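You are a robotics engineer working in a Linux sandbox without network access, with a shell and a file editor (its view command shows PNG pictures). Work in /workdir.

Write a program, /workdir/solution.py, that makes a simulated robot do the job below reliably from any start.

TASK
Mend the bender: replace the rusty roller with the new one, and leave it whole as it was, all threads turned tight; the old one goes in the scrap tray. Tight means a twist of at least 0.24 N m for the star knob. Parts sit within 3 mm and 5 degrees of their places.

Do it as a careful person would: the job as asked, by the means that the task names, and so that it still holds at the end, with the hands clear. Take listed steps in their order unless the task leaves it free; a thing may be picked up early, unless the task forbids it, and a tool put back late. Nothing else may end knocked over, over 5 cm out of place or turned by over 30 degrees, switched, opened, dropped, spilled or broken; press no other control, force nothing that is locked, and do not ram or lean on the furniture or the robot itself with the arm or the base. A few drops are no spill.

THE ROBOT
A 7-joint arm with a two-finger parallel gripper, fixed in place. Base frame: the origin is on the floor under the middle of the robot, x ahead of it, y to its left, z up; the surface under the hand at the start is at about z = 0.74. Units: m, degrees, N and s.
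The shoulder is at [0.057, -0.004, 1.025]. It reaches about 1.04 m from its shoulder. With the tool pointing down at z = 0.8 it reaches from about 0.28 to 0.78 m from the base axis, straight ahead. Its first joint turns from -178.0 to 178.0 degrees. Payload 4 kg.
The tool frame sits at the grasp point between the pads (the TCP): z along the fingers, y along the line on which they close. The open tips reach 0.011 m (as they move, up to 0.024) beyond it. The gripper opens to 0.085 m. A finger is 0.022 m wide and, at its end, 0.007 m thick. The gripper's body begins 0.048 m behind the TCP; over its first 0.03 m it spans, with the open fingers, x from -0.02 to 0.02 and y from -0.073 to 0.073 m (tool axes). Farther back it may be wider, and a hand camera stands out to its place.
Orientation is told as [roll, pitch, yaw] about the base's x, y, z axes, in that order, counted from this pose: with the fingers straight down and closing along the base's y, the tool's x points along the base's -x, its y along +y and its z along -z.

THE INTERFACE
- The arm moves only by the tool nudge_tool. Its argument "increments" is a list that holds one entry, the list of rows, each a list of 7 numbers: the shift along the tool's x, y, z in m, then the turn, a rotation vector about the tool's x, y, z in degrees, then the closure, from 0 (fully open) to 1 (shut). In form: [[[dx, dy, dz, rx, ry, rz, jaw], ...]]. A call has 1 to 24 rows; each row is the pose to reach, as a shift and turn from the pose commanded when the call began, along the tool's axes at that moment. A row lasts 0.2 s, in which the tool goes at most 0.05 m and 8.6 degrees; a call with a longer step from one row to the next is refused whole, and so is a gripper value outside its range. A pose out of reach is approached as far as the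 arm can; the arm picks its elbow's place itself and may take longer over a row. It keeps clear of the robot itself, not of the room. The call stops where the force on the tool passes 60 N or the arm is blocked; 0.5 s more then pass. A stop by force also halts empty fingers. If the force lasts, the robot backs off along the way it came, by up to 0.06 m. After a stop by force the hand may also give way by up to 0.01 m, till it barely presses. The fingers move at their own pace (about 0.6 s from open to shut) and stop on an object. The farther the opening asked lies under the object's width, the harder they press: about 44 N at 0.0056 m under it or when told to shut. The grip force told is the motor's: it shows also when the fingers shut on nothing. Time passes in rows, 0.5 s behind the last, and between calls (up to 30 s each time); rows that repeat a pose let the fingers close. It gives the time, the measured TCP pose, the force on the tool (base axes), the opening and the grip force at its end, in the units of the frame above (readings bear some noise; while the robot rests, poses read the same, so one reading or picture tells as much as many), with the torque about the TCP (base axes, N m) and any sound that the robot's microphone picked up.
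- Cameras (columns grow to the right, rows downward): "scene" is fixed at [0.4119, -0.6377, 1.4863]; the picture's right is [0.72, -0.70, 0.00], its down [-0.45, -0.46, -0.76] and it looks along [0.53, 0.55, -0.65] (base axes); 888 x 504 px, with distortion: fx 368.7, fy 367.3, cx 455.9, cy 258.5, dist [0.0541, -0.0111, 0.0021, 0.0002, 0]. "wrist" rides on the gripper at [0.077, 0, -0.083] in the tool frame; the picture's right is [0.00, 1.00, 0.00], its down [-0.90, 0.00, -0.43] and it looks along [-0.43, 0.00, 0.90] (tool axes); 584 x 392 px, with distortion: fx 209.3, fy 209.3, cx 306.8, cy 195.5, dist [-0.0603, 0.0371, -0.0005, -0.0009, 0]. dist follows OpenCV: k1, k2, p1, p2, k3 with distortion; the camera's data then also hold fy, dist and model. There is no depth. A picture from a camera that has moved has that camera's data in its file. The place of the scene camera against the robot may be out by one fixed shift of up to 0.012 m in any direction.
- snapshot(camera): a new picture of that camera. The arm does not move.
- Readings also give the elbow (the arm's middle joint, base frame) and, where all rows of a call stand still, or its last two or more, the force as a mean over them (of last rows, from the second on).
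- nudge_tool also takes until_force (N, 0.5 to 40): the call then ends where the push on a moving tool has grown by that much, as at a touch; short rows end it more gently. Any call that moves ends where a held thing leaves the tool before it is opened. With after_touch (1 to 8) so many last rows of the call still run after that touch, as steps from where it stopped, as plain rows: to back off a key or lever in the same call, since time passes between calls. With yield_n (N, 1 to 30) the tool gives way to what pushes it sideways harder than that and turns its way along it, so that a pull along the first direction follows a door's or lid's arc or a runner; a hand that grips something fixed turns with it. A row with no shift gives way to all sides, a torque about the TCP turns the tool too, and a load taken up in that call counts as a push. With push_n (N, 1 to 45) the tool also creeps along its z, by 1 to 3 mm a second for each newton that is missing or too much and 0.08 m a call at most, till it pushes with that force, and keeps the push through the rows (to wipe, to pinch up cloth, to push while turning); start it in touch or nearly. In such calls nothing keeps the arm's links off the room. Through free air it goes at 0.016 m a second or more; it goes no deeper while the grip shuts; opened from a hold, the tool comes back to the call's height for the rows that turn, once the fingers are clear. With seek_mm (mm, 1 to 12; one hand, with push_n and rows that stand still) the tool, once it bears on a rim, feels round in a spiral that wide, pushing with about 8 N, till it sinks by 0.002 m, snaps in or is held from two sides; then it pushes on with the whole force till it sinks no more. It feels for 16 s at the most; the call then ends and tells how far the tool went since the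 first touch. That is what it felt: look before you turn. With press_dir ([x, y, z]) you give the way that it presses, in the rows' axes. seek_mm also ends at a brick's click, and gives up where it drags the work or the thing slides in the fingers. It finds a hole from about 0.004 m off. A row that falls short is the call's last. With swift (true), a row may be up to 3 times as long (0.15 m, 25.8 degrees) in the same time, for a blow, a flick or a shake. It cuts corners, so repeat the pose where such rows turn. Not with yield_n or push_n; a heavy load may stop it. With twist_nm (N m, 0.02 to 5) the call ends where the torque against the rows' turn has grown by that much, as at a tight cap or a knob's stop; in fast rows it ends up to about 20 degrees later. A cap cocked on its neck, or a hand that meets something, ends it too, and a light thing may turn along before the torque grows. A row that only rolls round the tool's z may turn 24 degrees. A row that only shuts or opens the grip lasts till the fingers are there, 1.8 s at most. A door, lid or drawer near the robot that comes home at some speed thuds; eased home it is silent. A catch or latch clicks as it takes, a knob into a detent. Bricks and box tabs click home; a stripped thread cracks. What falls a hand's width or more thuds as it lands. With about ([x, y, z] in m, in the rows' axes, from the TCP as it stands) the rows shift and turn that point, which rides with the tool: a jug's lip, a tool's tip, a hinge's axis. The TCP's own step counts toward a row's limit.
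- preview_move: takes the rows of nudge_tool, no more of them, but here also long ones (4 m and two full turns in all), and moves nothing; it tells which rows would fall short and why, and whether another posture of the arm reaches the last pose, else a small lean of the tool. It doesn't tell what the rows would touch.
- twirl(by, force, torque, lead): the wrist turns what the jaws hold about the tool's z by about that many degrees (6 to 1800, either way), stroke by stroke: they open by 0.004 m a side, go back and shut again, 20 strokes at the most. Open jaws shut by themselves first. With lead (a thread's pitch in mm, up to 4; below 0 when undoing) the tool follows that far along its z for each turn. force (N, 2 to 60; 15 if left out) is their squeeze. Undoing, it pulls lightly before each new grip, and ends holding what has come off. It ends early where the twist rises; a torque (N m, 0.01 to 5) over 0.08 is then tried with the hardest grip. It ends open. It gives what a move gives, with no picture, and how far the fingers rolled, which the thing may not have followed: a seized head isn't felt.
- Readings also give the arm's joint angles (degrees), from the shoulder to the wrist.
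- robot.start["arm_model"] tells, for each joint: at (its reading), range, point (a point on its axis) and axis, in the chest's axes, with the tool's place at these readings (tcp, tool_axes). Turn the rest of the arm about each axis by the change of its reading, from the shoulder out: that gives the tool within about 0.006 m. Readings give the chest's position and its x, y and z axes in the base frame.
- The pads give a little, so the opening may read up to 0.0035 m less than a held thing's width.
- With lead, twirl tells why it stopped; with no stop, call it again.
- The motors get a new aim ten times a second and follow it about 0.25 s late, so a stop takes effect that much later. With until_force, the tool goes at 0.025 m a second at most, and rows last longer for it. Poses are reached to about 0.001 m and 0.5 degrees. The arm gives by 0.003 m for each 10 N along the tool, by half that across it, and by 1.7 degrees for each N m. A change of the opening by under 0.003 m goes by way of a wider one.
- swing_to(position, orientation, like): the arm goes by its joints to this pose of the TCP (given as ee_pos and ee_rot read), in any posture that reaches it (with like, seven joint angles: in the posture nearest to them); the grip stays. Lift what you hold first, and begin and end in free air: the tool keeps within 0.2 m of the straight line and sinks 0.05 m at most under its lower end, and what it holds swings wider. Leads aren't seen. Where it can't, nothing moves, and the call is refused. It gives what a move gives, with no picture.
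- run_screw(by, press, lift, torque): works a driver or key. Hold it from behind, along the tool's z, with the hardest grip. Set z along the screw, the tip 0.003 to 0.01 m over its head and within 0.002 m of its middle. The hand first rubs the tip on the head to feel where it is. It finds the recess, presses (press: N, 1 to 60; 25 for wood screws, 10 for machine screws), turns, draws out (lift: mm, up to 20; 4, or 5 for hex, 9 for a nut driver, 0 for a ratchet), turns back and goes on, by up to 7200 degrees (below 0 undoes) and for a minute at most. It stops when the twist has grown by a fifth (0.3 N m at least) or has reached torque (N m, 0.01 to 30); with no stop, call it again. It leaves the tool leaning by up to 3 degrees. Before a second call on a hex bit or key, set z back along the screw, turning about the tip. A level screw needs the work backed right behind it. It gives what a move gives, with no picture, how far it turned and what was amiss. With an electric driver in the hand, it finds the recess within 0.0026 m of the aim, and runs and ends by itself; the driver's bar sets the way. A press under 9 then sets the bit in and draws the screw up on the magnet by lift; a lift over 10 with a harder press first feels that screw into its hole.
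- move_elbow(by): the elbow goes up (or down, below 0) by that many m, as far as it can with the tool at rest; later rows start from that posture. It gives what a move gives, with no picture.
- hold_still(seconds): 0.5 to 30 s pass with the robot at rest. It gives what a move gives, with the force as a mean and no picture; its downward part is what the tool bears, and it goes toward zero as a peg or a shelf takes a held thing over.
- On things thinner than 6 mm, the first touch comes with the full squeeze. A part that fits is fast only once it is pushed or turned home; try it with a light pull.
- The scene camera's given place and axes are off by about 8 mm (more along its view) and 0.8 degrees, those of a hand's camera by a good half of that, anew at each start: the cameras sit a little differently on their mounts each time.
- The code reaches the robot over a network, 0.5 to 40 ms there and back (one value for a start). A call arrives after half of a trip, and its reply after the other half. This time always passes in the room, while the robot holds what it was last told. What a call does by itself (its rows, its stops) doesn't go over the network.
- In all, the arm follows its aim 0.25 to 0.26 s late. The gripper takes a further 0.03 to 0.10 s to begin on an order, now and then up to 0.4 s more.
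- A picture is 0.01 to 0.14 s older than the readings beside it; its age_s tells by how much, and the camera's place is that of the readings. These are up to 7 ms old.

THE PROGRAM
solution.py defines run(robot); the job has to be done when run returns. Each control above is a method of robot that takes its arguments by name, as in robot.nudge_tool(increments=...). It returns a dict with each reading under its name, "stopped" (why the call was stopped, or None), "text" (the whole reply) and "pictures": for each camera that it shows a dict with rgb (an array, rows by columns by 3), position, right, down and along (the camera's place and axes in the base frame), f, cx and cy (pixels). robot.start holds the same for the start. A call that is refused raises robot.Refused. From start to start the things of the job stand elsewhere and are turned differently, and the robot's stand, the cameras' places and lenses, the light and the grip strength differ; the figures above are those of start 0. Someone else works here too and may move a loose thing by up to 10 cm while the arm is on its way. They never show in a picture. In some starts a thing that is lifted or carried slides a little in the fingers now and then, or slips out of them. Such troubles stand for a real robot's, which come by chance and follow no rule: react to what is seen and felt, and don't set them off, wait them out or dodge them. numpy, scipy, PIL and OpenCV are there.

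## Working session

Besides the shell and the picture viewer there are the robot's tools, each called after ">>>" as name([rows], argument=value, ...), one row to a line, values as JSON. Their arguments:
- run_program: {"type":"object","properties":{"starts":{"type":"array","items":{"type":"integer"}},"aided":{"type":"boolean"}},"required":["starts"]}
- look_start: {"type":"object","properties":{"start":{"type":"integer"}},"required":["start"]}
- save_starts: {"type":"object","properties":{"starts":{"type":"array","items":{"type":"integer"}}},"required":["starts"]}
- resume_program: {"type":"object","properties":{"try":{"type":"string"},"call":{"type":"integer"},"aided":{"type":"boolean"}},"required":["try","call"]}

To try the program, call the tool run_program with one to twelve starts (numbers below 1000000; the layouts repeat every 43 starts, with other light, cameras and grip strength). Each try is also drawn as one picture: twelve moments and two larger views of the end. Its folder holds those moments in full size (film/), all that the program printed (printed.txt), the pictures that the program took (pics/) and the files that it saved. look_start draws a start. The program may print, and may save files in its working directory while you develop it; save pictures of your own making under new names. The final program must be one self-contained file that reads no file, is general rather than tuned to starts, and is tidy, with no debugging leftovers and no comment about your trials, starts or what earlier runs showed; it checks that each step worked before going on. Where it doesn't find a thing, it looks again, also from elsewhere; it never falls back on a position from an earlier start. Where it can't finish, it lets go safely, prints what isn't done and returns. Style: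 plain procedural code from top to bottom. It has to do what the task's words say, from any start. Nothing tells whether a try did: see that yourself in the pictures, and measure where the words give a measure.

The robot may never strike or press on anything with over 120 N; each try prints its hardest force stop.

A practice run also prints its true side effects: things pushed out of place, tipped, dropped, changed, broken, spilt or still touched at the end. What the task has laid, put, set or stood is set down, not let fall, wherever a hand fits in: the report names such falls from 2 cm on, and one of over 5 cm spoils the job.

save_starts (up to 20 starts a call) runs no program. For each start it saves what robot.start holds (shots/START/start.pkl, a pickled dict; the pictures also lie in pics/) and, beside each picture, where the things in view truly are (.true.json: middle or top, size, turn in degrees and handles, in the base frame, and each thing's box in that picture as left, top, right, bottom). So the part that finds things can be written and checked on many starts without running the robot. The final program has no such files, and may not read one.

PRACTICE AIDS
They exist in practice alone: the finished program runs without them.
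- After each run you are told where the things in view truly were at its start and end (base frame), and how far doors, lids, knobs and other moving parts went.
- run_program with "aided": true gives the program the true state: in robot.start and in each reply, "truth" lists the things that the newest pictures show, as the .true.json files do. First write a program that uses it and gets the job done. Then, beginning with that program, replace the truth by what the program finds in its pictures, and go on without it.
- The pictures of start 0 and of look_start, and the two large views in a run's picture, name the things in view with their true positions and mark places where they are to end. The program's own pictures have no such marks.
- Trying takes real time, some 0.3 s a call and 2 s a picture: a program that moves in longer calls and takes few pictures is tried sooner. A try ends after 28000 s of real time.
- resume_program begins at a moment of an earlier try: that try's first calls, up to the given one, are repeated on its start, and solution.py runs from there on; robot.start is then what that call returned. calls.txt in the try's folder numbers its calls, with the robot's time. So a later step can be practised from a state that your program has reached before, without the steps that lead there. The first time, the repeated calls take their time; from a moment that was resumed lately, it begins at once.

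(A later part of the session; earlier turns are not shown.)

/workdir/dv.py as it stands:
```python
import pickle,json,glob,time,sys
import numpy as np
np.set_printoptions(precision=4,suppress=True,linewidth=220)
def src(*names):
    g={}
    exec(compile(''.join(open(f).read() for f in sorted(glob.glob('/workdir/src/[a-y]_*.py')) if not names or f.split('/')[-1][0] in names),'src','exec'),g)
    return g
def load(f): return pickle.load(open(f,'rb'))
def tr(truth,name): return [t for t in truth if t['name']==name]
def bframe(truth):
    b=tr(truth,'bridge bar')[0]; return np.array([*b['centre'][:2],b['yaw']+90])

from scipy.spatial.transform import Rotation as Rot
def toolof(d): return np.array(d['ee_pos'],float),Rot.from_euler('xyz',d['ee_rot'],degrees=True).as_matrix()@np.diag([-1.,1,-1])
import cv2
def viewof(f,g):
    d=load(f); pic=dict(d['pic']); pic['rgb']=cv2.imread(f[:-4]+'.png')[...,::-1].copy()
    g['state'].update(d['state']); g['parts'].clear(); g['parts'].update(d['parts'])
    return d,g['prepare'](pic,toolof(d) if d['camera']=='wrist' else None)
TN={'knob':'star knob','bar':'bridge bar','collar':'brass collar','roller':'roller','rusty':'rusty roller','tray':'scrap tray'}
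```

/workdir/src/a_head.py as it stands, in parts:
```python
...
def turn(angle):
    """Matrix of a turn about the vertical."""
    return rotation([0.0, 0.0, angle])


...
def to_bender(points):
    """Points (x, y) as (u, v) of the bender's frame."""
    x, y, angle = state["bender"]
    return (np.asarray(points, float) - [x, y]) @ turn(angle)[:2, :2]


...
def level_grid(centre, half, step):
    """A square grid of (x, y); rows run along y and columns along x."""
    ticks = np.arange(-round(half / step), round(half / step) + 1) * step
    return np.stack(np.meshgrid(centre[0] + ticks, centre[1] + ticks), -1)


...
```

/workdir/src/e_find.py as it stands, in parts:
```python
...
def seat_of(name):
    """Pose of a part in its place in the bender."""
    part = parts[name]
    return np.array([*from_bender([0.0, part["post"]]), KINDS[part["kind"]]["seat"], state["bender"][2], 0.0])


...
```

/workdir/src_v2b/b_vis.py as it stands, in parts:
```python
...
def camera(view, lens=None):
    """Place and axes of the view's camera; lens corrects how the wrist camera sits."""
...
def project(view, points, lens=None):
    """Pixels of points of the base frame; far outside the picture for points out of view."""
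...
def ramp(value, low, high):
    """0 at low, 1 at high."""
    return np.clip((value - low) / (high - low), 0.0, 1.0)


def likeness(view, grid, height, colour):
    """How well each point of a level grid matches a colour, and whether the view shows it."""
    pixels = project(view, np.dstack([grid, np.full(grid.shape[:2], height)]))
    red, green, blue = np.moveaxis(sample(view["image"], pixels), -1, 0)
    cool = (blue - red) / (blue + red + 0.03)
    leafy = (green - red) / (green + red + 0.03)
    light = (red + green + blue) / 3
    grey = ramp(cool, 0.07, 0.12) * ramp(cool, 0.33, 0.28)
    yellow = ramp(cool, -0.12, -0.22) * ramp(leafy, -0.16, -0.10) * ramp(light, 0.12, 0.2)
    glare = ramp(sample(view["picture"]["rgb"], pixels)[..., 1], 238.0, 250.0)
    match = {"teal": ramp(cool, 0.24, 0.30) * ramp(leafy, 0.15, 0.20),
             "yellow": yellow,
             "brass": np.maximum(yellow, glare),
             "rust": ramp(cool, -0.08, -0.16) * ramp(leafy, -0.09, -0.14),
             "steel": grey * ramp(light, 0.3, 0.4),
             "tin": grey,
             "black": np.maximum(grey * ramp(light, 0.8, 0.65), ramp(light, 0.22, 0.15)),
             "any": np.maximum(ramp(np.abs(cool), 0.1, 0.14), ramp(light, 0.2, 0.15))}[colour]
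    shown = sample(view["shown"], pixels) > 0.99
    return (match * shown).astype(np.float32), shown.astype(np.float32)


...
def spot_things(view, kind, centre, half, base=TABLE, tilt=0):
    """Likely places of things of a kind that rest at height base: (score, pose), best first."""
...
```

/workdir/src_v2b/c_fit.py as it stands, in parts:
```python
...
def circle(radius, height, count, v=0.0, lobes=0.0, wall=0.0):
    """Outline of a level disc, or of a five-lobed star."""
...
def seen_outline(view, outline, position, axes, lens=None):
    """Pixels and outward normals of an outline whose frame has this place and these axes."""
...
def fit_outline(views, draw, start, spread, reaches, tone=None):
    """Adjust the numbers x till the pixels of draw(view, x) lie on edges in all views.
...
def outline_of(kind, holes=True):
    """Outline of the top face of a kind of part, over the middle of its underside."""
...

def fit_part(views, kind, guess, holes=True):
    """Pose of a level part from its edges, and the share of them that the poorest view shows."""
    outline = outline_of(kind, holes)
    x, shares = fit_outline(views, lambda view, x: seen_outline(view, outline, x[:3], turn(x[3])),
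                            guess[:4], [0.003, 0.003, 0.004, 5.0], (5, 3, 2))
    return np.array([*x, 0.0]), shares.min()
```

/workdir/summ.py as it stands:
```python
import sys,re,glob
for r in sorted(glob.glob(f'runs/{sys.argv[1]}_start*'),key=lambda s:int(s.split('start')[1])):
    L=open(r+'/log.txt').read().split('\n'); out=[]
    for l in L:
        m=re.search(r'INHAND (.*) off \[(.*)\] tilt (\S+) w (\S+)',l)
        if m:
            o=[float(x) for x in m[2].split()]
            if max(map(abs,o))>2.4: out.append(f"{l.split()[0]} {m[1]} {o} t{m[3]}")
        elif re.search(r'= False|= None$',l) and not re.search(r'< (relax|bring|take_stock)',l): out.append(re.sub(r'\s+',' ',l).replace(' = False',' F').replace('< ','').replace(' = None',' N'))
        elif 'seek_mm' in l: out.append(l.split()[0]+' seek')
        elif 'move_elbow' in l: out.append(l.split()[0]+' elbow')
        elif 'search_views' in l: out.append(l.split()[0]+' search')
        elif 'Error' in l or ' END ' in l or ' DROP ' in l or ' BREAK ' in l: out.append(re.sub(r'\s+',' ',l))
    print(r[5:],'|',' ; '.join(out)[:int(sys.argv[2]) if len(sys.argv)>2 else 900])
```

>>> run_program(starts=[142,144,146,149,150,152], aided=true)

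```text
start 142: the program ran to its end; ended at 1084 s after 630 calls; force stops 0; side effects: none; picture: runs/025_start142/film.png
truly, at the start (base frame, m): roller middle [0.688, 0.133, 0.776], turned -90.0 degrees; brass collar middle [0.688, 0.133, 0.799], turned -90.0 degrees; roller middle [0.537, 0.093, 0.756], turned -168.0 degrees; brass collar middle [0.688, 0.017, 0.799], turned -90.0 degrees; bridge bar middle [0.688, 0.075, 0.811], turned -90.0 degrees; star knob middle [0.688, 0.133, 0.827], turned -90.0 degrees; star knob middle [0.688, 0.017, 0.827], turned -90.0 degrees; rusty roller middle [0.688, 0.017, 0.776], turned -90.0 degrees; scrap tray top [0.698, -0.255, 0.744], turned -90.0 degrees; scrap tray middle [0.698, -0.255, 0.757], turned -90.0 degrees
truly, at the end (base frame, m): roller middle [0.688, 0.133, 0.776], turned -90.0 degrees; brass collar middle [0.688, 0.133, 0.799], turned -90.0 degrees; roller middle [0.687, 0.017, 0.776], turned -168.0 degrees; brass collar middle [0.688, 0.017, 0.799], turned -90.0 degrees; bridge bar middle [0.688, 0.074, 0.811], turned -90.0 degrees; star knob middle [0.688, 0.133, 0.827], turned 38.0 degrees; star knob middle [0.688, 0.017, 0.827], turned 80.0 degrees; rusty roller middle [0.698, -0.255, 0.76], turned -89.0 degrees; scrap tray top [0.698, -0.255, 0.744], turned -90.0 degrees; bender crank middle [0.769, 0.104, 0.823], turned to 0.0 degrees (shut 0.0, open 360.0); scrap tray middle [0.698, -0.255, 0.757], turned -90.0 degrees; bender leaflet middle [0.971, -0.178, 0.873], turned -84.0 degrees
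truly, parts that move: bender crank turns from 0 (shut) to 360 (open) degrees: 0 at the start, 0 to 0 on the way, 0 at the end
The bender is mended, and the rusty roller is in the scrap tray.
breakaway first knob 0.56
breakaway second knob 0.69

start 144: the program ran to its end; ended at 1282 s after 774 calls; force stops 0; side effects: none; picture: runs/025_start144/film.png
truly, at the start (base frame, m): roller middle [0.638, 0.183, 0.776], turned -90.0 degrees; brass collar middle [0.638, 0.183, 0.799], turned -90.0 degrees; roller middle [0.648, 0.311, 0.756], turned -30.0 degrees; brass collar middle [0.638, 0.067, 0.799], turned -90.0 degrees; bridge bar middle [0.638, 0.125, 0.811], turned -90.0 degrees; star knob middle [0.638, 0.183, 0.827], turned -90.0 degrees; star knob middle [0.638, 0.067, 0.827], turned -90.0 degrees; rusty roller middle [0.638, 0.067, 0.776], turned -90.0 degrees; scrap tray top [0.648, -0.205, 0.744], turned -90.0 degrees; bender crank middle [0.719, 0.154, 0.823], turned to 0.0 degrees (shut 0.0, open 360.0)
truly, at the end (base frame, m): roller middle [0.638, 0.183, 0.776], turned -90.0 degrees; brass collar middle [0.638, 0.183, 0.799], turned -90.0 degrees; roller middle [0.638, 0.067, 0.776], turned -30.0 degrees; brass collar middle [0.638, 0.067, 0.799], turned -89.0 degrees; bridge bar middle [0.639, 0.126, 0.811], turned -90.0 degrees; star knob middle [0.638, 0.183, 0.827], turned 115.0 degrees; star knob middle [0.638, 0.067, 0.827], turned -27.0 degrees; rusty roller middle [0.648, -0.206, 0.76], turned -90.0 degrees; scrap tray top [0.648, -0.205, 0.744], turned -90.0 degrees; bender crank middle [0.719, 0.154, 0.823], turned to 0.0 degrees (shut 0.0, open 360.0); scrap tray middle [0.648, -0.205, 0.757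], turned -90.0 degrees; bender leaflet middle [0.898, -0.147, 0.873], turned -100.0 degrees
truly, parts that move: bender crank turns from 0 (shut) to 360 (open) degrees: 0 at the start, 0 to 0 on the way, 0 at the end
The bender is mended, and the rusty roller is in the scrap tray.
breakaway first knob 0.52
breakaway second knob 0.55

start 146: the program ran to its end; ended at 1033 s after 589 calls; force stops 0; side effects: none; picture: runs/025_start146/film.png
truly, at the start (base frame, m): roller middle [0.688, 0.133, 0.776], turned -90.0 degrees; brass collar middle [0.688, 0.133, 0.799], turned -90.0 degrees; roller middle [0.684, 0.271, 0.756], turned 169.0 degrees; brass collar middle [0.688, 0.017, 0.799], turned -90.0 degrees; bridge bar middle [0.688, 0.075, 0.811], turned -90.0 degrees; star knob middle [0.688, 0.133, 0.827], turned -90.0 degrees; star knob middle [0.688, 0.017, 0.827], turned -90.0 degrees; rusty roller middle [0.688, 0.017, 0.776], turned -90.0 degrees; scrap tray top [0.698, -0.255, 0.744], turned -90.0 degrees; bender crank middle [0.769, 0.104, 0.823], turned to 0.0 degrees (shut 0.0, open 360.0)
truly, at the end (base frame, m): roller middle [0.688, 0.133, 0.776], turned -90.0 degrees; brass collar middle [0.688, 0.133, 0.799], turned -90.0 degrees; roller middle [0.688, 0.017, 0.776], turned 171.0 degrees; brass collar middle [0.688, 0.017, 0.799], turned -90.0 degrees; bridge bar middle [0.688, 0.075, 0.811], turned -90.0 degrees; star knob middle [0.688, 0.133, 0.827], turned 116.0 degrees; star knob middle [0.688, 0.017, 0.827], turned -127.0 degrees; rusty roller middle [0.701, -0.253, 0.76], turned -90.0 degrees; scrap tray top [0.698, -0.255, 0.744], turned -90.0 degrees; bender crank middle [0.769, 0.104,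 0.823], turned to 0.0 degrees (shut 0.0, open 360.0); bender leaflet middle [0.996, -0.125, 0.873], turned -86.0 degrees; scrap tray middle [0.698, -0.255, 0.757], turned -90.0 degrees
truly, parts that move: bender crank turns from 0 (shut) to 360 (open) degrees: 0 at the start, 0 to 0 on the way, 0 at the end
The bender is mended, and the rusty roller is in the scrap tray.
breakaway first knob 0.44
breakaway second knob 0.46

start 149: the program ran to its end; ended at 1089 s after 647 calls; force stops 0; side effects: none; picture: runs/025_start149/film.png
truly, at the start (base frame, m): roller middle [0.638, 0.133, 0.776], turned -90.0 degrees; brass collar middle [0.638, 0.133, 0.799], turned -90.0 degrees; roller middle [0.469, 0.136, 0.756], turned -41.0 degrees; brass collar middle [0.638, 0.017, 0.799], turned -90.0 degrees; bridge bar middle [0.638, 0.075, 0.811], turned -90.0 degrees; star knob middle [0.638, 0.133, 0.827], turned -90.0 degrees; star knob middle [0.638, 0.017, 0.827], turned -90.0 degrees; rusty roller middle [0.638, 0.017, 0.776], turned -90.0 degrees; scrap tray top [0.648, -0.255, 0.744], turned -90.0 degrees; scrap tray middle [0.648, -0.255, 0.757], turned -90.0 degrees
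truly, at the end (base frame, m): roller middle [0.638, 0.133, 0.776], turned -90.0 degrees; brass collar middle [0.638, 0.133, 0.799], turned -90.0 degrees; roller middle [0.638, 0.017, 0.776], turned -41.0 degrees; brass collar middle [0.638, 0.017, 0.799], turned -90.0 degrees; bridge bar middle [0.637, 0.074, 0.811], turned -90.0 degrees; star knob middle [0.638, 0.133, 0.827], turned 155.0 degrees; star knob middle [0.638, 0.017, 0.827], turned -135.0 degrees; rusty roller middle [0.651, -0.254, 0.76], turned -90.0 degrees; scrap tray top [0.648, -0.255, 0.744], turned -90.0 degrees; bender crank middle [0.719, 0.104, 0.823], turned to 0.0 degrees (shut 0.0, open 360.0); scrap tray middle [0.648, -0.255, 0.757], turned -90.0 degrees
truly, parts that move: bender crank turns from 0 (shut) to 360 (open) degrees: 0 at the start, 0 to 0 on the way, 0 at the end
The bender is mended, and the rusty roller is in the scrap tray.
breakaway first knob 0.52
breakaway second knob 0.49

start 150: the program ran to its end; ended at 1122 s after 673 calls; force stops 0; side effects: none; picture: runs/025_start150/film.png
truly, at the start (base frame, m): roller middle [0.638, 0.033, 0.776], turned -90.0 degrees; brass collar middle [0.638, 0.033, 0.799], turned -90.0 degrees; roller middle [0.691, 0.159, 0.756], turned -163.0 degrees; brass collar middle [0.638, -0.083, 0.799], turned -90.0 degrees; bridge bar middle [0.638, -0.025, 0.811], turned -90.0 degrees; star knob middle [0.638, 0.033, 0.827], turned -90.0 degrees; star knob middle [0.638, -0.083, 0.827], turned -90.0 degrees; rusty roller middle [0.638, -0.083, 0.776], turned -90.0 degrees; scrap tray top [0.648, -0.355, 0.744], turned -90.0 degrees; bender crank middle [0.719, 0.004, 0.823], turned to 0.0 degrees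 (shut 0.0, open 360.0); scrap tray middle [0.648, -0.355, 0.757], turned -90.0 degrees; bender leaflet middle [0.869, -0.247, 0.873], turned -95.0 degrees
truly, at the end (base frame, m): roller middle [0.638, 0.033, 0.776], turned -90.0 degrees; brass collar middle [0.638, 0.033, 0.799], turned -90.0 degrees; roller middle [0.638, -0.083, 0.776], turned -159.0 degrees; brass collar middle [0.638, -0.083, 0.799], turned -90.0 degrees; bridge bar middle [0.639, -0.025, 0.811], turned -90.0 degrees; star knob middle [0.519, 0.125, 0.752], turned -106.0 degrees; star knob middle [0.346, -0.187, 0.752], turned -78.0 degrees; rusty roller middle [0.649, -0.354, 0.76], turned -93.0 degrees; scrap tray top [0.648, -0.355, 0.744], turned -90.0 degrees; bender crank middle [0.719, 0.004, 0.823], turned to 0.0 degrees (shut 0.0, open 360.0); bender leaflet middle [0.869, -0.247, 0.873], turned -95.0 degrees; scrap tray middle [0.648, -0.355, 0.757], turned -90.0 degrees
truly, parts that move: bender crank turns from 0 (shut) to 360 (open) degrees: 0 at the start, 0 to 0 on the way, 0 at the end
Stopped: the first knob was not found.
Not done: screw on the first knob; screw on the second knob
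breakaway first knob 0.26
breakaway second knob 0.26

start 152: the program ran to its end; ended at 985 s after 574 calls; force stops 0; side effects: none; picture: runs/025_start152/film.png
truly, at the start (base frame, m): roller middle [0.638, 0.183, 0.776], turned -90.0 degrees; brass collar middle [0.638, 0.183, 0.799], turned -90.0 degrees; roller middle [0.6, 0.313, 0.756], turned -6.0 degrees; brass collar middle [0.638, 0.067, 0.799], turned -90.0 degrees; bridge bar middle [0.638, 0.125, 0.811], turned -90.0 degrees; star knob middle [0.638, 0.183, 0.827], turned -90.0 degrees; star knob middle [0.638, 0.067, 0.827], turned -90.0 degrees; rusty roller middle [0.638, 0.067, 0.776], turned -90.0 degrees; scrap tray top [0.648, -0.205, 0.744], turned -90.0 degrees
truly, at the end (base frame, m): roller middle [0.638, 0.183, 0.776], turned -90.0 degrees; brass collar middle [0.638, 0.183, 0.799], turned -90.0 degrees; roller middle [0.638, 0.067, 0.776], turned -6.0 degrees; brass collar middle [0.638, 0.067, 0.799], turned -90.0 degrees; bridge bar middle [0.638, 0.126, 0.811], turned -90.0 degrees; star knob middle [0.638, 0.183, 0.827], turned -138.0 degrees; star knob middle [0.638, 0.067, 0.827], turned -99.0 degrees; rusty roller middle [0.649, -0.203, 0.76], turned -90.0 degrees; scrap tray top [0.648, -0.205, 0.744], turned -90.0 degrees; bender crank middle [0.719, 0.154, 0.823], turned to 0.0 degrees (shut 0.0, open 360.0); scrap tray middle [0.648, -0.205, 0.757], turned -90.0 degrees
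truly, parts that move: bender crank turns from 0 (shut) to 360 (open) degrees: 0 at the start, 0 to 0 on the way, 0 at the end
The bender is mended, and the rusty roller is in the scrap tray.
breakaway first knob 0.41
breakaway second knob 0.58
```

```bash
cd /workdir && python3 summ.py 025 900 | sed 's/; [0-9]* BREAK.*//' ; grep -n 'DROP' runs/025_start150/log.txt; awk '/DROP first/{f=1} f' runs/025_start150/log.txt | grep -v '^[0-9]* *\.[0-9]* ' | grep -v 'spot_things' | cut -c1-200 | grep -v '= \[\]$' | head -60
```

```text
025_start142 | 352 DROP second knob [-0.012 0.002] [([-0.148, 0.214], 0.755, 57), ([-0.12, -0.149], 0.752, 0)] ; 365 inspect_post second knob F ; 374 search ; 400 DROP second knob [-0.052 -0.029] [([-0.09, 0.081], 0.755, 58), ([-0.12, -0.149], 0.752, 0)] ; 408 search ; 447 star knob [2.4, 0.1, 2.9] t73 ; 1022 END elbow 1.0296 fmax 11.1 
025_start144 | 200 DROP first knob [-0.011 -0.004] [([0.0, 0.058], 0.827, 0), ([-0.118, -0.082], 0.752, 180)] ; 214 inspect_post first knob F ; 221 search ; 236 pick_loose first knob F ; 236 take_hold first knob F ; 393 DROP second knob [-0.012 -0. ] [([-0.123, 0.068], 0.757, 90), ([-0.14, -0.193], 0.755, 59)] ; 407 inspect_post second knob F ; 415 search ; 443 close_on second knob F ; 443 pick_loose second knob F ; 443 take_hold second knob F ; 454 search ; 474 search ; 483 search ; 522 search ; 535 search ; 560 search ; 568 search ; 579 search ; 700 rusty roller [0.3, 0.2, 3.4] t0 ; 806 seek ; 874 star knob [-2.1, 0.7, 3.3] t35 ; 1217 END elbow 0.9484 fmax 12.9 
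025_start146 | 597 DROP first knob [-0.003 0.003] [([-0.121, 0.149], 0.752, 0), ([-0.122, -0.147], 0.752, 0)] ; 622 DROP first knob [-0.029 -0.009] [([-0.121, 0.149], 0.752, 0), ([-0.152, -0.156], 0.752, 0)] ; 971 END elbow 1.1405 fmax 14.0 
025_start149 | 317 DROP second knob [-0.01 0.006] [([-0.098, -0.124], 0.755, 26), ([-0.12, -0.15], 0.752, 0)] ; 330 inspect_post second knob F ; 338 search ; 357 search ; 394 DROP second knob [-0.056 -0.021] [([-0.125, -0.086], 0.752, 180), ([-0.119, -0.151], 0.752, 0)] ; 454 bridge bar [-0.4, 0.1, 2.7] t3 ; 839 star knob [-1.4, -0.6, 3.2] t34 ; 1027 END elbow 1.0073 fmax 14.9 
025_start150 | 411 rusty roller [-0.1, -0.2, 3.8] t0 ; 462 move F ; 462 travel F ; 463 slide_on new roller F ; 463 mount new roller F ; 486 move F ; 486 travel F ; 487 slide_on new roller F ; 487 mount new roller F ; 617 inspect_post bar F ; 617 mount bar F ; 627 inspect_post bar F ; 678 seek ; 697 seek ; 706 seek ; 711 slide_on bar F ; 711 mount bar F ; 713 bridge bar [11.6, 0.1, -0.2] t0 ; 771 inspect_post bar F ; 771 mount bar F ; 786 inspect_post bar F ; 836 seek ; 852 seek ; 858 slide_on bar F ; 858 mount bar F ; 860 bridge bar [10.5, 0.2, 0.1] t0 ; 933 DROP first knob [-0.012 -0.003] [([-0.119, 0.15], 0.752, 0), ([-0.292, -0.162], 0.752, 180)] ; 941 search ; 951 search ; 984 search ; 988 search ; 1000 search ; 1014 search ; 1029 search ; 1041 search ; 1050 END elbow 1.1148 fmax 12.6 ; 1063 inspect_post first knob F ; 1068 straddle first knob F 
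025_start152 | 562 DROP first knob [-0.03 -0.002] [([-0.149, -0.151], 0.752, 0)] ; 746 DROP second knob [-0.054 0.025] [([-0.174, 0.176], 0.752, 0), ([-0.0, -0.058], 0.827, 0)] ; 921 END elbow 1.1568 fmax 11.1 
958:933   DROP first knob [-0.012 -0.003] [([-0.119, 0.15], 0.752, 0), ([-0.292, -0.162], 0.752, 180)]
933   DROP first knob [-0.012 -0.003] [([-0.119, 0.15], 0.752, 0), ([-0.292, -0.162], 0.752, 180)]
934   > take_hold first knob
934    > pick_loose first knob
934     > locate first knob
934      > examine first knob [0.5064, -0.1789, 0.74, 18.4789, 0.0]
938       PIC p051_examine [('star knob', [0.346, -0.187, 0.752], -78.0, 180)]
938      < examine first knob = [0,None,view]
941      PIC p052_search_views [('star knob', [0.346, -0.187, 0.752], -78.0, 180)]
941      < candidates first knob = [[0.7947,[0.642, -0.3246, 0.74, 48.0, 0.0]]]
941      > examine first knob [0.642, -0.3246, 0.74, 48.0, 0.0]
945       PIC p053_examine [('star knob', [0.346, -0.187, 0.752], -78.0, 180)]
945       < candidates first knob = [[0.4191,[0.692, -0.2946, 0.744, 48.0, 0.0]]]
945       < candidates first knob = [[0.4986,[0.636, -0.2906, 0.744, 96.0, 90.0]],[0.495,[0.588, -0.3326, 0.744, 0.0, 90.0]],[0.4473,[0.69, -0.2906, 0.744, 84.0, 90.0]],[0.4123,[0.7, -0.3246, 0.744, 0
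945       < fit_part knob = [[0.6927, -0.2957, 0.7454, 53.7085, 0.0],0.3421]
948       PIC p054_examine [('star knob', [0.346, -0.187, 0.752], -78.0, 180)]
948       < candidates first knob = [[0.6204,[0.654, -0.3206, 0.744, 264.0, 90.0]],[0.4043,[0.596, -0.3266, 0.744, 180.0, 90.0]]]
948      < examine first knob = [0.4704,[0.654, -0.3206, 0.744, 264.0, 90.0],view]
951      PIC p055_search_views [('star knob', [0.346, -0.187, 0.752], -78.0, 180)]
951      < candidates first knob = [[0.6712,[0.6105, -0.4219, 0.74, 48.0, 0.0]],[0.5746,[0.6945, -0.4239, 0.74, 48.0, 0.0]],[0.5027,[0.6605, -0.4239, 0.74, 48.0, 0.0]]]
951      > examine first knob [0.6105, -0.4219, 0.74, 48.0, 0.0]
957       PIC p056_examine [('star knob', [0.346, -0.187, 0.752], -78.0, 180)]
957       < candidates first knob = [[0.4509,[0.5945, -0.4139, 0.744, 12.0, 90.0]]]
963       PIC p057_examine [('star knob', [0.346, -0.187, 0.752], -78.0, 180)]
963       < candidates first knob = [[0.4044,[0.6005, -0.3819, 0.744, 12.0, 0.0]]]
963       < candidates first knob = [[0.4473,[0.6065, -0.3779, 0.744, 324.0, 90.0]]]
963       < fit_part knob = [[0.6024, -0.3788, 0.7494, 12.2515, 0.0],0.1447]
963      < examine first knob = [0.4473,[0.6065, -0.3779, 0.744, 324.0, 90.0],view]
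963      > examine first knob [0.6945, -0.4239, 0.74, 48.0, 0.0]
969       PIC p058_examine [('star knob', [0.346, -0.187, 0.752], -78.0, 180)]
969       < candidates first knob = [[0.4071,[0.6925, -0.3659, 0.744, 60.0, 0.0]]]
969       < candidates first knob = [[0.449,[0.6865, -0.4199, 0.744, 72.0, 90.0]]]
969       < fit_part knob = [[0.6918, -0.368, 0.74, 52.4138, 0.0],0.2105]
972       PIC p059_examine [('star knob', [0.346, -0.187, 0.752], -78.0, 180)]
972       < candidates first knob = [[0.5015,[0.6865, -0.4199, 0.744, 0.0, 0.0]]]
972       < candidates first knob = [[0.7027,[0.6885, -0.4219, 0.744, 96.0, 90.0]],[0.4233,[0.6805, -0.3339, 0.744, 60.0, 90.0]]]
972       < fit_part knob = [[0.6885, -0.4201, 0.7409, -19.4578, 0.0],0.1447]
972      < examine first knob = [0.5527,[0.6885, -0.4219, 0.744, 96.0, 90.0],view]
972      > examine first knob [0.6605, -0.4239, 0.74, 48.0, 0.0]
976       PIC p060_examine [('star knob', [0.346, -0.187, 0.752], -78.0, 180)]
976       < candidates first knob = [[0.4322,[0.6025, -0.4119, 0.744, 12.0, 0.0]]]
976       < candidates first knob = [[0.5223,[0.6925, -0.4219, 0.744, 96.0, 90.0]],[0.4748,[0.6025, -0.4179, 0.744, 96.0, 90.0]]]
976       < fit_part knob = [[0.6078, -0.4124, 0.7554, 10.3286, 0.0],0.3289]
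979       PIC p061_examine [('star knob', [0.346, -0.187, 0.752], -78.0, 180)]
979       < candidates first knob = [[0.4392,[0.5925, -0.4139, 0.744, 12.0, 90.0]],[0.4229,[0.6605, -0.4179, 0.744, 276.0, 90.0]]]
979      < examine first knob = [0.4229,[0.6605, -0.4179, 0.744, 276.0, 90.0],view]
984      PIC p062_search_views [('star knob', [0.346, -0.187, 0.752], -78.0, 180)]
988      PIC p063_search_views [('star knob', [0.346, -0.187, 0.752], -78.0, 180)]
988      < candidates first knob = [[0.5547,[0.8395, 0.115, 0.74, 24.0, 0.0]]]
988      > examine first knob [0.8395, 0.115, 0.74, 24.0, 0.0]
993       PIC p064_examine [('star knob', [0.346, -0.187, 0.752], -78.0, 180)]
993      < examine first knob = [0,None,view]
1000      PIC p065_search_views [('star knob', [0.346, -0.187, 0.752], -78.0, 180)]
1000      < candidates first knob = [[0.4783,[0.6965, -0.343, 0.74, 36.0, 0.0]]]
1000      > examine first knob [0.6965, -0.343, 0.74, 36.0, 0.0]
1005       PIC p066_examine [('star knob', [0.346, -0.187, 0.752], -78.0, 180)]
1005       < candidates first knob = [[0.4898,[0.6705, -0.327, 0.744, 228.0, 90.0]]]
1008       PIC p067_examine [('star knob', [0.346, -0.187, 0.752], -78.0, 180)]
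1008       < candidates first knob = [[0.5025,[0.6605, -0.321, 0.744, 252.0, 90.0]]]
1008      < examine first knob = [0.3525,[0.6605, -0.321, 0.744, 252.0, 90.0],view]
1014      PIC p068_search_views [('star knob', [0.346, -0.187, 0.752], -78.0, 180)]
```

```bash
cd /workdir && awk '$1>=450 && $1<=490' runs/025_start150/log.txt | grep -v 'spot_things\|candidates' | cut -c1-200 | head -36; echo ......; awk '$1>=590 && $1<=680' runs/025_start150/log.txt | grep -v 'candidates' | cut -c1-200 | head -90
```

```text
450     .235 13 {'until_force': 4.0} [0.6905, 0.1602, 0.8275] [0.0, -0.1, -89.9] F [-0.1, 0.5, -0.2] Tz 0.0 w 0.0645 j [-68, 49]  
450     .236 1  [0.6904, 0.1602, 0.8275] [0.1, -0.1, -89.9] F [0.01, 0.17, -0.15] Tz -0.01 w 0.0645 j [-68, 49]  
450     PIC p020_pick_loose 
450     < fit_part roller = [[0.6908, 0.1597, 0.7419, -9.0735, 0.0],0.6562]
450     < plan_grip new roller = [[0.6908, 0.1597, 0.769],-90.05,[0.0, -0.0, 0.0]]
452      .238 3  [0.6903, 0.1601, 0.8357] [0.1, -0.1, -89.9] F [0.12, 0.11, 0.34] Tz -0.02 w 0.0645 j [-68, 49]  
455     .239 14 {'until_force': 4.0} [0.6911, 0.1605, 0.7693] [0.1, -0.1, -89.8] F [0.0, 0.8, -0.1] Tz 0.01 w 0.0645 j [-65, 48]  
457      .240 1  [0.6909, 0.1602, 0.7688] [0.0, -0.2, -90.3] F [-0.09, 0.01, 0.23] Tz 0.02 w 0.0521 j [-65, 47]  
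457     < close_on new roller = True
457    < pick_loose new roller = True
457   < take_hold new roller = True
457   > lift new roller
458      .241 5  [0.6917, 0.1609, 0.8885] [0.0, -0.2, -90.3] F [0.0, -0.2, -5.4] Tz 0.0 w 0.0521 j [-70, 51]  
460      .242 4  [0.6921, 0.161, 0.8892] [0.0, -0.2, -90.3] F [0.34, 0.04, -4.71] Tz 0.02 w 0.0521 j [-70, 51]  
460   < lift new roller = True
460   > mount new roller
460    > slide_on new roller
460     < plan_grip new roller = [[0.638, -0.0831, 0.789],-90.05,[0.0, -0.0, 0.0]]
462       .243 4  [0.6918, 0.1597, 0.9933] [0.7, 0.6, -90.2] F [0.1, -0.3, 0.2] Tz -0.01 w 0.0 j [-69, 58] stopped in row 4: the held thing left the tool; the commanded pose is now the measured one {'
462      < move = False
462     < travel = False
463     .244 2  [0.6919, 0.1596, 0.9933] [0.7, 0.6, -90.2] F [0.15, -0.18, 0.02] Tz 0.02 w 0.0 j [-69, 58]  
463    < slide_on new roller = False
463   < mount new roller = False
464   .245 1  [0.6919, 0.1596, 0.9933] [0.7, 0.5, -90.2] F [0.21, -0.07, -0.16] Tz 0.0 w 0.0127 j [-69, 58]  
464   > take_hold new roller
464    > pick_loose new roller
464     > locate new roller
464      > examine new roller [0.6921, 0.1593, 0.74, -9.0735, 0.0]
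466         .246 5  [0.6925, 0.081, 0.9886] [0.0, 0.0, -90.0] F [0.01, -0.45, -0.15] Tz -0.03 w 0.0655 j [-69, 63]  
467       .247 1  [0.6924, 0.081, 0.9884] [0.0, 0.0, -90.0] F [-0.22, 0.21, 0.29] Tz 0.0 w 0.0655 j [-69, 63]  
467       PIC p021_examine 
467       < fit_part roller = [[0.697, 0.1547, 0.7314, -0.5015, 0.0],0.8438]
467      < examine new roller = [1,[0.697, 0.1547, 0.7314, -0.5015, 0.0],view]
467     < locate new roller = view
467     < plan_grip new roller = [[0.697, 0.1547, 0.7604],-90.05,[0.0, -0.0, 0.0]]
......
591     .333 13 {'until_force': 4.0} [0.509, -0.0574, 0.7644] [0.0, 0.0, -89.9] F [-0.5, -0.8, -0.2] Tz -0.01 w 0.0431 j [-64, 43]  
592      .334 1  [0.5098, -0.0577, 0.7646] [0.0, 0.0, -89.9] F [-0.25, 0.0, 0.32] Tz -0.03 w 0.0301 j [-64, 43]  
592     < close_on bar = True
592    < pick_loose bar = True
592   < take_hold bar = True
592   > lift bar
593      .335 5  [0.5082, -0.0606, 0.8901] [0.0, -0.1, -89.9] F [0.3, -0.5, -3.9] Tz 0.03 w 0.0301 j [-74, 51]  
595      .336 4  [0.5081, -0.0605, 0.8896] [0.0, -0.2, -89.9] F [0.03, -0.22, -2.88] Tz -0.02 w 0.0301 j [-74, 51]  
595   < lift bar = True
595   > mount bar
595    > slide_on bar
595     < plan_grip bar = [[0.638, -0.0581, 0.8325],-90.05,[0.0, -0.0, 0.0]]
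597       .337 8  [0.6399, -0.0557, 0.888] [0.0, -0.2, -89.9] F [0.57, 0.19, -2.66] Tz 0.02 w 0.0301 j [-68, 62]  
598       .338 4  [0.6378, -0.0565, 0.8901] [-0.3, 0.3, -89.9] F [0.05, -0.13, -2.69] Tz 0.02 w 0.0301 j [-68, 63]  
600     .339 6 {'until_force': 4.0} [0.6373, -0.0584, 0.864] [-0.4, 0.3, -89.9] F [0.0, -0.4, -4.4] Tz 0.01 w 0.0301 j [-68, 62]  
603     .340 13 {'until_force': 5.0} [0.6372, -0.0569, 0.8312] [-0.1, 0.1, -90.1] F [-0.2, 0.3, 1.1] Tz 0.02 w 0.0301 j [-66, 60]  
603     > relax
604      .341 3  [0.6373, -0.0569, 0.8312] [-0.1, 0.1, -90.1] F [0.2, 0.58, 2.32] Tz 0.02 w 0.0301 j [-66, 60]  
605      .342 1  [0.6373, -0.0569, 0.8312] [-0.1, 0.1, -90.1] F [0.4, 0.7, 2.7] Tz 0.01 w 0.0301 j [-66, 60]  
606      .343 3  [0.6373, -0.0568, 0.8312] [-0.1, 0.0, -90.1] F [0.58, 0.39, 2.79] Tz 0.05 w 0.0301 j [-66, 60]  
607      .344 1  [0.637, -0.0569, 0.8312] [0.0, 0.0, -90.1] F [2.7, -0.2, 0.4] Tz -0.01 w 0.0301 j [-66, 60]  
608      .345 3  [0.637, -0.0569, 0.8312] [0.0, 0.0, -90.1] F [2.6, -0.15, 0.15] Tz 0.04 w 0.0301 j [-66, 60]  
609      .346 1  [0.637, -0.0569, 0.8312] [-0.1, 0.1, -90.1] F [1.4, 0.4, 1.0] Tz 0.03 w 0.0301 j [-66, 60]  
610      .347 3  [0.6371, -0.0569, 0.8312] [-0.1, 0.1, -90.1] F [0.43, 0.48, 0.12] Tz 0.01 w 0.0301 j [-66, 60]  
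610     < relax = None
611     .348 1  [0.6371, -0.057, 0.8302] [-0.1, 0.1, -90.1] F [0.03, 0.24, -0.23] Tz -0.01 w 0.0438 j [-66, 60]  
612     .349 4  [0.6361, -0.0575, 0.8881] [-0.1, 0.1, -90.1] F [-0.7, 1.2, 0.2] Tz -0.01 w 0.0438 j [-68, 62]  
612    < slide_on bar = True
612    > inspect_post bar
613       .350 4  [0.6389, -0.0419, 0.8891] [-0.1, 0.1, -90.1] F [-0.12, 0.11, 0.07] Tz -0.03 w 0.0438 j [-68, 61]  
614     .351 1  [0.6389, -0.0419, 0.889] [-0.1, 0.1, -90.1] F [-0.05, 0.19, 0.09] Tz 0.0 w 0.0438 j [-68, 61]  
614     PIC p033_inspect_post 
616       .353 5  [0.6393, -0.1137, 0.8894] [-0.1, 0.0, -90.1] F [0.14, -0.39, -0.01] Tz -0.01 w 0.0438 j [-69, 69]  
617     .354 1  [0.6392, -0.1136, 0.8894] [-0.1, 0.1, -90.1] F [0.01, -0.37, -0.14] Tz 0.01 w 0.0438 j [-69, 69]  
617     PIC p034_inspect_post 
617     < spot_things bar = [[0.8755,[0.638, -0.0171, 0.807, 0.0, 0.0]]]
617     < spot_things bar = [[0.8197,[0.638, -0.0191, 0.815, 0.0, 0.0]]]
617     < spot_things bar = [[0.6957,[0.636, -0.0211, 0.827, 0.0, 0.0]]]
617     < fit_part bar = [[0.6374, -0.0142, 0.8075, -0.172, 0.0],0.5]
617    < inspect_post bar = False
617   < mount bar = False
620   .356 1  [0.6392, -0.1136, 0.8893] [-0.1, 0.1, -90.1] F [-0.03, 0.25, -0.06] Tz 0.01 w 0.0564 j [-69, 69]  
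620   > inspect_post bar
621      .357 3  [0.6373, -0.1117, 0.9914] [-0.1, 0.1, -90.1] F [-0.2, -0.6, -0.3] Tz -0.01 w 0.0564 j [-71, 73]  
623      .358 5  [0.6367, -0.0431, 0.9884] [-0.1, 0.1, -90.1] F [-0.08, 0.23, -0.28] Tz 0.02 w 0.0564 j [-70, 66]  
623    .359 1  [0.6367, -0.0431, 0.9884] [-0.1, 0.1, -90.1] F [0.0, -0.26, -0.52] Tz 0.02 w 0.0564 j [-70, 66]  
623    PIC p035_inspect_post 
624      .361 2  [0.6376, -0.1136, 0.9899] [-0.2, 0.3, -90.0] F [0.1, 0.9, 0.1] Tz -0.03 w 0.0564 j [-71, 74]  
626      .362 6  [0.6372, -0.1103, 0.8914] [-0.1, 0.1, -90.1] F [0.14, -0.04, -0.46] Tz 0.0 w 0.0564 j [-69, 68]  
627    .363 1  [0.6373, -0.1104, 0.8915] [-0.1, 0.1, -90.1] F [0.17, 0.05, -0.05] Tz 0.0 w 0.0564 j [-69, 68]  
627    PIC p036_inspect_post 
627    < spot_things bar = [[0.8706,[0.638, -0.0131, 0.807, 0.0, 0.0]]]
627    < spot_things bar = [[0.8217,[0.638, -0.0151, 0.815, 0.0, 0.0]]]
627    < spot_things bar = [[0.7078,[0.636, -0.0171, 0.827, 0.0, 0.0]]]
627    < fit_part bar = [[0.6373, -0.0135, 0.8078, -0.0264, 0.0],0.5156]
627   < inspect_post bar = False
627   > take_hold bar
627    < plan_grip bar = [[0.6373, 0.0195, 0.8333],-270,[-0.0, 0.0, -0.0]]
634      .365 20  [0.6389, 0.002, 0.8892] [-0.1, -0.1, 113.5] F [0.5, -0.2, 0.1] Tz -0.01 w 0.0426 j [-38, -86]  
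636      .366 6  [0.6374, 0.0182, 0.8894] [0.0, 0.0, 90.2] F [0.05, -0.02, -0.18] Tz 0.04 w 0.0426 j [-33, -109]  
639    .367 12 {'until_force': 4.0} [0.639, 0.0199, 0.8316] [0.1, 0.0, 90.2] F [-0.5, 0.2, -0.1] Tz -0.02 w 0.0426 j [-30, -110]  
641     .368 1  [0.6386, 0.0199, 0.8316] [0.1, 0.1, 90.1] F [-0.35, 0.14, 0.19] Tz -0.09 w 0.0302 j [-30, -110]  
641    < close_on bar = True
641   < take_hold bar = True
641   > lift bar
643    .369 8 {'until_force': 15.0} [0.6374, 0.0181, 0.8701] [0.1, -0.2, 90.2] F [-0.8, -0.3, -3.3] Tz 0.01 w 0.0302 j [-32, -109]  
644      .370 1  [0.6361, 0.0189, 0.8888] [0.1, 0.0, 90.1] F [-0.5, 1.6, -3.0] Tz 0.0 w 0.0302 j [-32, -108]  
645      .371 4  [0.6364, 0.0187, 0.889] [0.0, 0.0, 90.1] F [0.29, 0.0, -2.93] Tz -0.01 w 0.0302 j [-32, -108]  
645   < lift bar = True
645   > mount bar
645    > slide_on bar
645     < plan_grip bar = [[0.638, -0.0581, 0.8325],-90.05,[0.0, -0.0, 0.0]]
646       .372 4  [0.6368, 0.0189, 0.9932] [0.1, 0.0, 90.1] F [1.1, 0.4, -3.6] Tz -0.02 w 0.0302 j [-34, -105]  
651       .373 20  [0.6384, -0.0479, 0.9898] [-0.1, 0.2, -113.7] F [-0.1, 0.6, -3.1] Tz 0.0 w 0.0302 j [-66, 45]  
652       .374 3  [0.6389, -0.0573, 0.9896] [0.0, 0.4, -90.3] F [0.8, 0.1, -3.2] Tz -0.01 w 0.0302 j [-69, 68]  
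654       .375 7  [0.6384, -0.0581, 0.8886] [0.0, 0.1, -90.3] F [0.1, 0.01, -3.23] Tz 0.0 w 0.0302 j [-68, 63]  
656     .376 6 {'until_force': 4.0} [0.6389, -0.058, 0.8633] [0.0, 0.1, -90.2] F [-0.8, -0.2, -2.9] Tz 0.01 w 0.0302 j [-66, 62]  
657     .377 13 {'until_force': 5.0} [0.6395, -0.0579, 0.8576] [0.0, 0.2, -90.3] F [-1.0, 0.5, -2.0] Tz 0.0 w 0.0302 j [-66, 62] stopped in row 5: TOUCH, as far along as the tool got 
657     > relax
658      .378 3  [0.6391, -0.059, 0.8576] [0.0, 0.1, -90.3] F [0.03, 0.0, -2.51] Tz -0.01 w 0.0302 j [-66, 62]  
658     < relax = None
660     .379 11 {'until_force': 5.0} [0.6398, -0.0583, 0.8575] [0.0, 0.2, -90.2] F [-0.1, 0.2, -2.2] Tz 0.01 w 0.0302 j [-66, 62] stopped in row 3: TOUCH, as far along as the tool got 
660     > relax
661      .380 3  [0.6398, -0.0585, 0.8576] [0.0, 0.1, -90.3] F [0.13, -0.06, -2.54] Tz 0.0 w 0.0302 j [-66, 62]  
661     < relax = None
678     .381 3 {'push_n': 9.0, 'seek_mm': 4.0} [0.6392, -0.0589, 0.8571] [0.2, 0.4, -90.2] F [-0.15, 0.01, 5.13] Tz -0.06 w 0.0302 j [-63, 63]  {'the tool went since the first touch': [0.0001, -0.0006
679     .382 11 {'until_force': 5.0} [0.6387, -0.0596, 0.857] [0.0, 0.4, -90.1] F [-0.6, 0.4, -0.4] Tz -0.01 w 0.0302 j [-63, 63] stopped in row 2: TOUCH, as far along as the tool got 
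679     > relax
680      .383 3  [0.6396, -0.0617, 0.8572] [0.1, 0.2, -90.2] F [-0.05, 0.16, -1.84] Tz 0.01 w 0.0302 j [-63, 63]  
680     < relax = None
```

```bash
cd /workdir && cat > t_ins.py <<'E'
from dv import *
g=src('a','b','c','d','e'); globals().update(g)
fs=sorted(glob.glob('runs/025_start150/p03[34]_*.pkl'))
vs=[viewof(f,g)[1] for f in fs]; seat=seat_of('bar'); ims=[]
for f,v in zip(fs,vs):
    ims.append(cv2.imread(f[:-4]+'.png'))
    m,s=likeness(v,level_grid(seat,0.13,0.26/391.9)[:392,:392],seat[2]+0.008,'yellow'); ims.append(cv2.cvtColor((60*s+190*m).astype(np.uint8),cv2.COLOR_GRAY2BGR))
print(fit_part(vs,'bar',seat,False), seat)
cv2.imwrite('v/m1.png',np.hstack(ims))
E
python3 t_ins.py
```

```text
(array([ 0.6374, -0.0249,  0.8069, -0.1633,  0.    ]), np.float64(0.6875)) [ 0.638  -0.0251  0.807  -0.0459  0.    ]
```

View /workdir/v/m1.png

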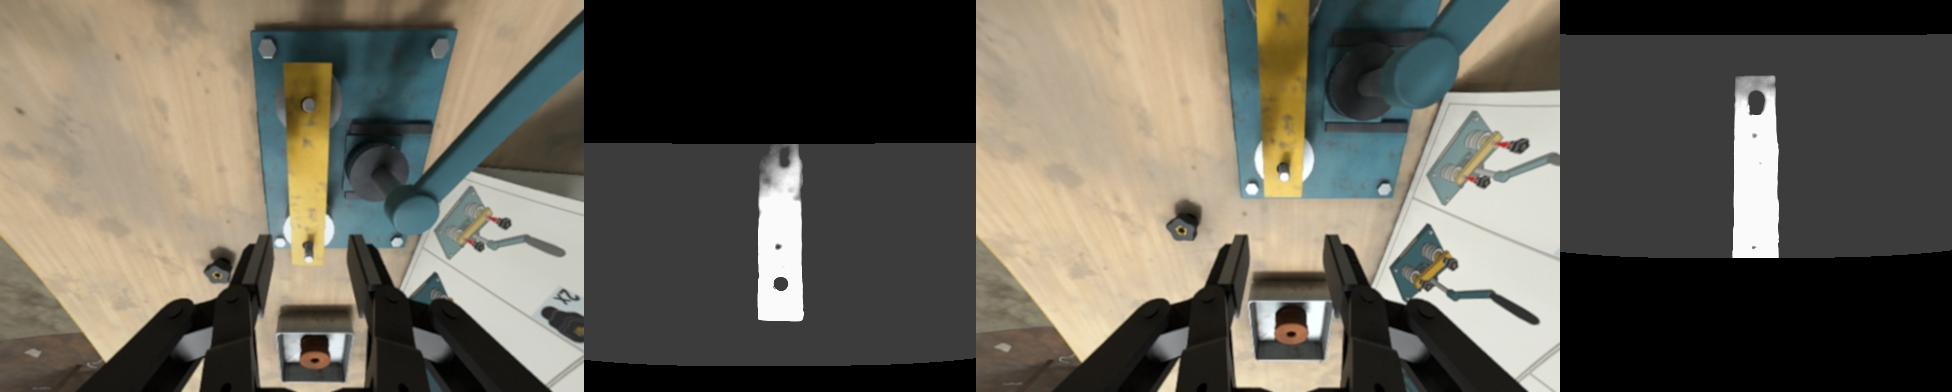

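```bash
cd /workdir && python3 - <<'E'
s=open('src/c_fit.py').read()
a=s.index('def fit_part(')
s=s[:a]+'''def fit_part(views, kind, guess, holes=True):
    """Pose of a level part from its edges, and the share of them that the poorest view shows.

    The bar's place along its length is guessed only roughly, so several are tried.
    """
    outline, along = outline_of(kind, holes), np.append(turn(guess[3])[:, 1], 0.0)
    fits = [fit_outline(views, lambda view, x: seen_outline(view, outline, x[:3], turn(x[3])),
                        guess[:4] + shift * along, [0.003, 0.003, 0.004, 5.0], (5, 3, 2))
            for shift in (np.linspace(-0.015, 0.015, 7) if kind == "bar" else [0.0])]
    x, shares = max(fits, key=lambda fit: fit[1].sum())
    return np.array([*x, 0.0]), shares.min()
'''
open('src/c_fit.py','w').write(s)
E
cat > t_srch.py <<'E'
from dv import *
g=src('a','b','c','d','e'); globals().update(g)
fs=sorted(glob.glob('runs/025_start150/p03[34]_*.pkl'))
vs=[viewof(f,g)[1] for f in fs]; t=time.time(); print(fit_part(vs,'bar',np.array([0.638,-0.0131,0.807,0,0]),False),time.time()-t)
ims=[]
for f in sorted(glob.glob('runs/025_start150/p0[5-7]*search*.pkl')):
    d,v=viewof(f,g); c=np.array([0.346,-0.187,0.752]); px=project(v,c[None])[0]
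    print(f[-22:],to_bender(camera(v)[0][:2]).round(2),d['ee_rot'][2],px.round(),[(round(s,2)) for s,p in spot_things(v,'knob',c,0.02)])
    im=cv2.imread(f[:-4]+'.png'); cv2.circle(im,tuple(map(int,px)),16,(0,0,255),1); ims.append(cv2.resize(im,None,fx=.75,fy=.75))
cv2.imwrite('v/m1.png',np.vstack([np.hstack(ims[i:i+4]) for i in (0,4)]))
E
python3 t_srch.py
```

```text
(array([ 0.6374, -0.0249,  0.8069, -0.1653,  0.    ]), np.float64(0.6875)) 1.0475633144378662
/p052_search_views.pkl [-0.13 -0.1 ] -89.8 [208. 140.] [0.45]
/p055_search_views.pkl [-0.1 -0.2] -90.1 [172.  71.] [0.48]
/p062_search_views.pkl [-0.1   0.05] -90.0 [209. 220.] []
/p063_search_views.pkl [0.05 0.05] -90.0 [132. 221.] []
/p065_search_views.pkl [-0.1  -0.45] 135.3 [275. 272.] []
/p068_search_views.pkl [-0.1  0.3] -89.9 [228. 308.] []
/p071_search_views.pkl [0.1 0.3] -157.7 [418. 350.] []
/p074_search_views.pkl [-0.1   0.55] -131.7 [423. 353.] []
```

View /workdir/v/m1.png

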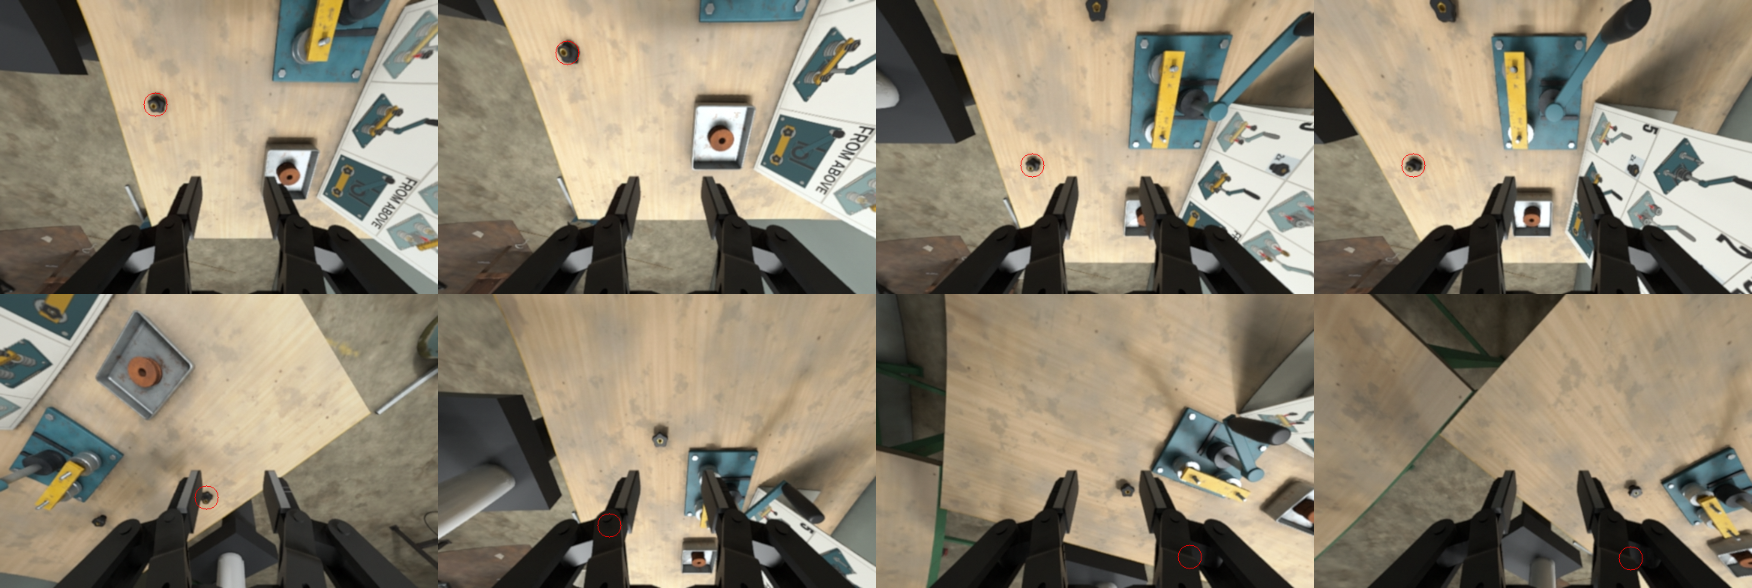

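```bash
cd /workdir && cat > t_black.py <<'E'
from dv import *
import random; random.seed(2)
code=''.join(open(f).read() for f in sorted(glob.glob('/workdir/src/[a-e]_*.py')))
old='np.maximum(grey * ramp(light, 0.8, 0.65), ramp(light, 0.22, 0.15))'
variants={'old':old,
 'd32':'np.maximum(grey * ramp(light, 0.8, 0.65), ramp(light, 0.36, 0.28))',
 'mix':'np.maximum(grey * ramp(light, 0.8, 0.65), ramp(light - 1.5 * np.minimum(cool, 0.12), 0.3, 0.2) * (cool < 0.3))',
 'lin':'ramp(light - 4 * cool, 0.25, 0.1) * ramp(cool, 0.33, 0.28) * ramp(light, 0.8, 0.65) * ramp(cool, -0.1, -0.05)'}
G={}
for k,e in variants.items():
    G[k]={}; exec(code.replace(old,e),G[k])
files=glob.glob('runs/02[345]_*/p*_search_views.pkl')+glob.glob('runs/02[345]_*/p*_examine.pkl')+glob.glob('runs/02[345]_*/p*_inspect_post.pkl'); random.shuffle(files)
res={}
for f in files:
    d=load(f)
    for t in tr(d['truth'] or [],'star knob'):
        c=np.array(t['centre']); cls=('bench' if c[2]<0.78 else 'post', 'up' if t['tilt']<10 else 'tip', f.split('_',2)[2][:4])
        if len(res.get(cls,[]))>=25: continue
        row=[]
        for k,g in G.items():
            d,v=viewof(f,g); cam=g['camera'](v)[0]; px=g['project'](v,c[None])[0]
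            if g['apart'](cam,c)>{'sear':0.25,'exam':0.04,'insp':0.08}[cls[2]] or not(20<px[0]<564 and 20<px[1]<205) or d['state']['held']: break
            s=[e[0] for tilt in ((0,90) if cls[2]=='exam' else (0,)) for e in g['spot_things'](v,'knob',c,0.015,0.74 if c[2]<0.78 else c[2]-0.012,tilt)]
            row.append(max(s+[0.35]))
        else: res.setdefault(cls,[]).append(row)
print(list(G))
for cls,r in sorted(res.items()):
    r=np.array(r); print(cls,len(r),'min',r.min(0).round(2),'med',np.median(r,0).round(2))
E
python3 t_black.py
```

```text
['old', 'd32', 'mix', 'lin']
('bench', 'tip', 'exam') 25 min [0.42 0.66 0.62 0.58] med [0.64 0.77 0.71 0.68]
('bench', 'tip', 'insp') 11 min [0.52 0.65 0.56 0.54] med [0.57 0.71 0.63 0.63]
('bench', 'tip', 'sear') 25 min [0.35 0.45 0.43 0.35] med [0.44 0.66 0.52 0.49]
('bench', 'up', 'exam') 25 min [0.64 0.65 0.65 0.73] med [0.77 0.85 0.87 0.87]
('bench', 'up', 'sear') 6 min [0.57 0.61 0.63 0.49] med [0.62 0.68 0.71 0.73]
('post', 'up', 'insp') 25 min [0.56 0.45 0.59 0.58] med [0.72 0.62 0.74 0.74]
('post', 'up', 'sear') 12 min [0.51 0.46 0.52 0.49] med [0.62 0.61 0.69 0.69]
```

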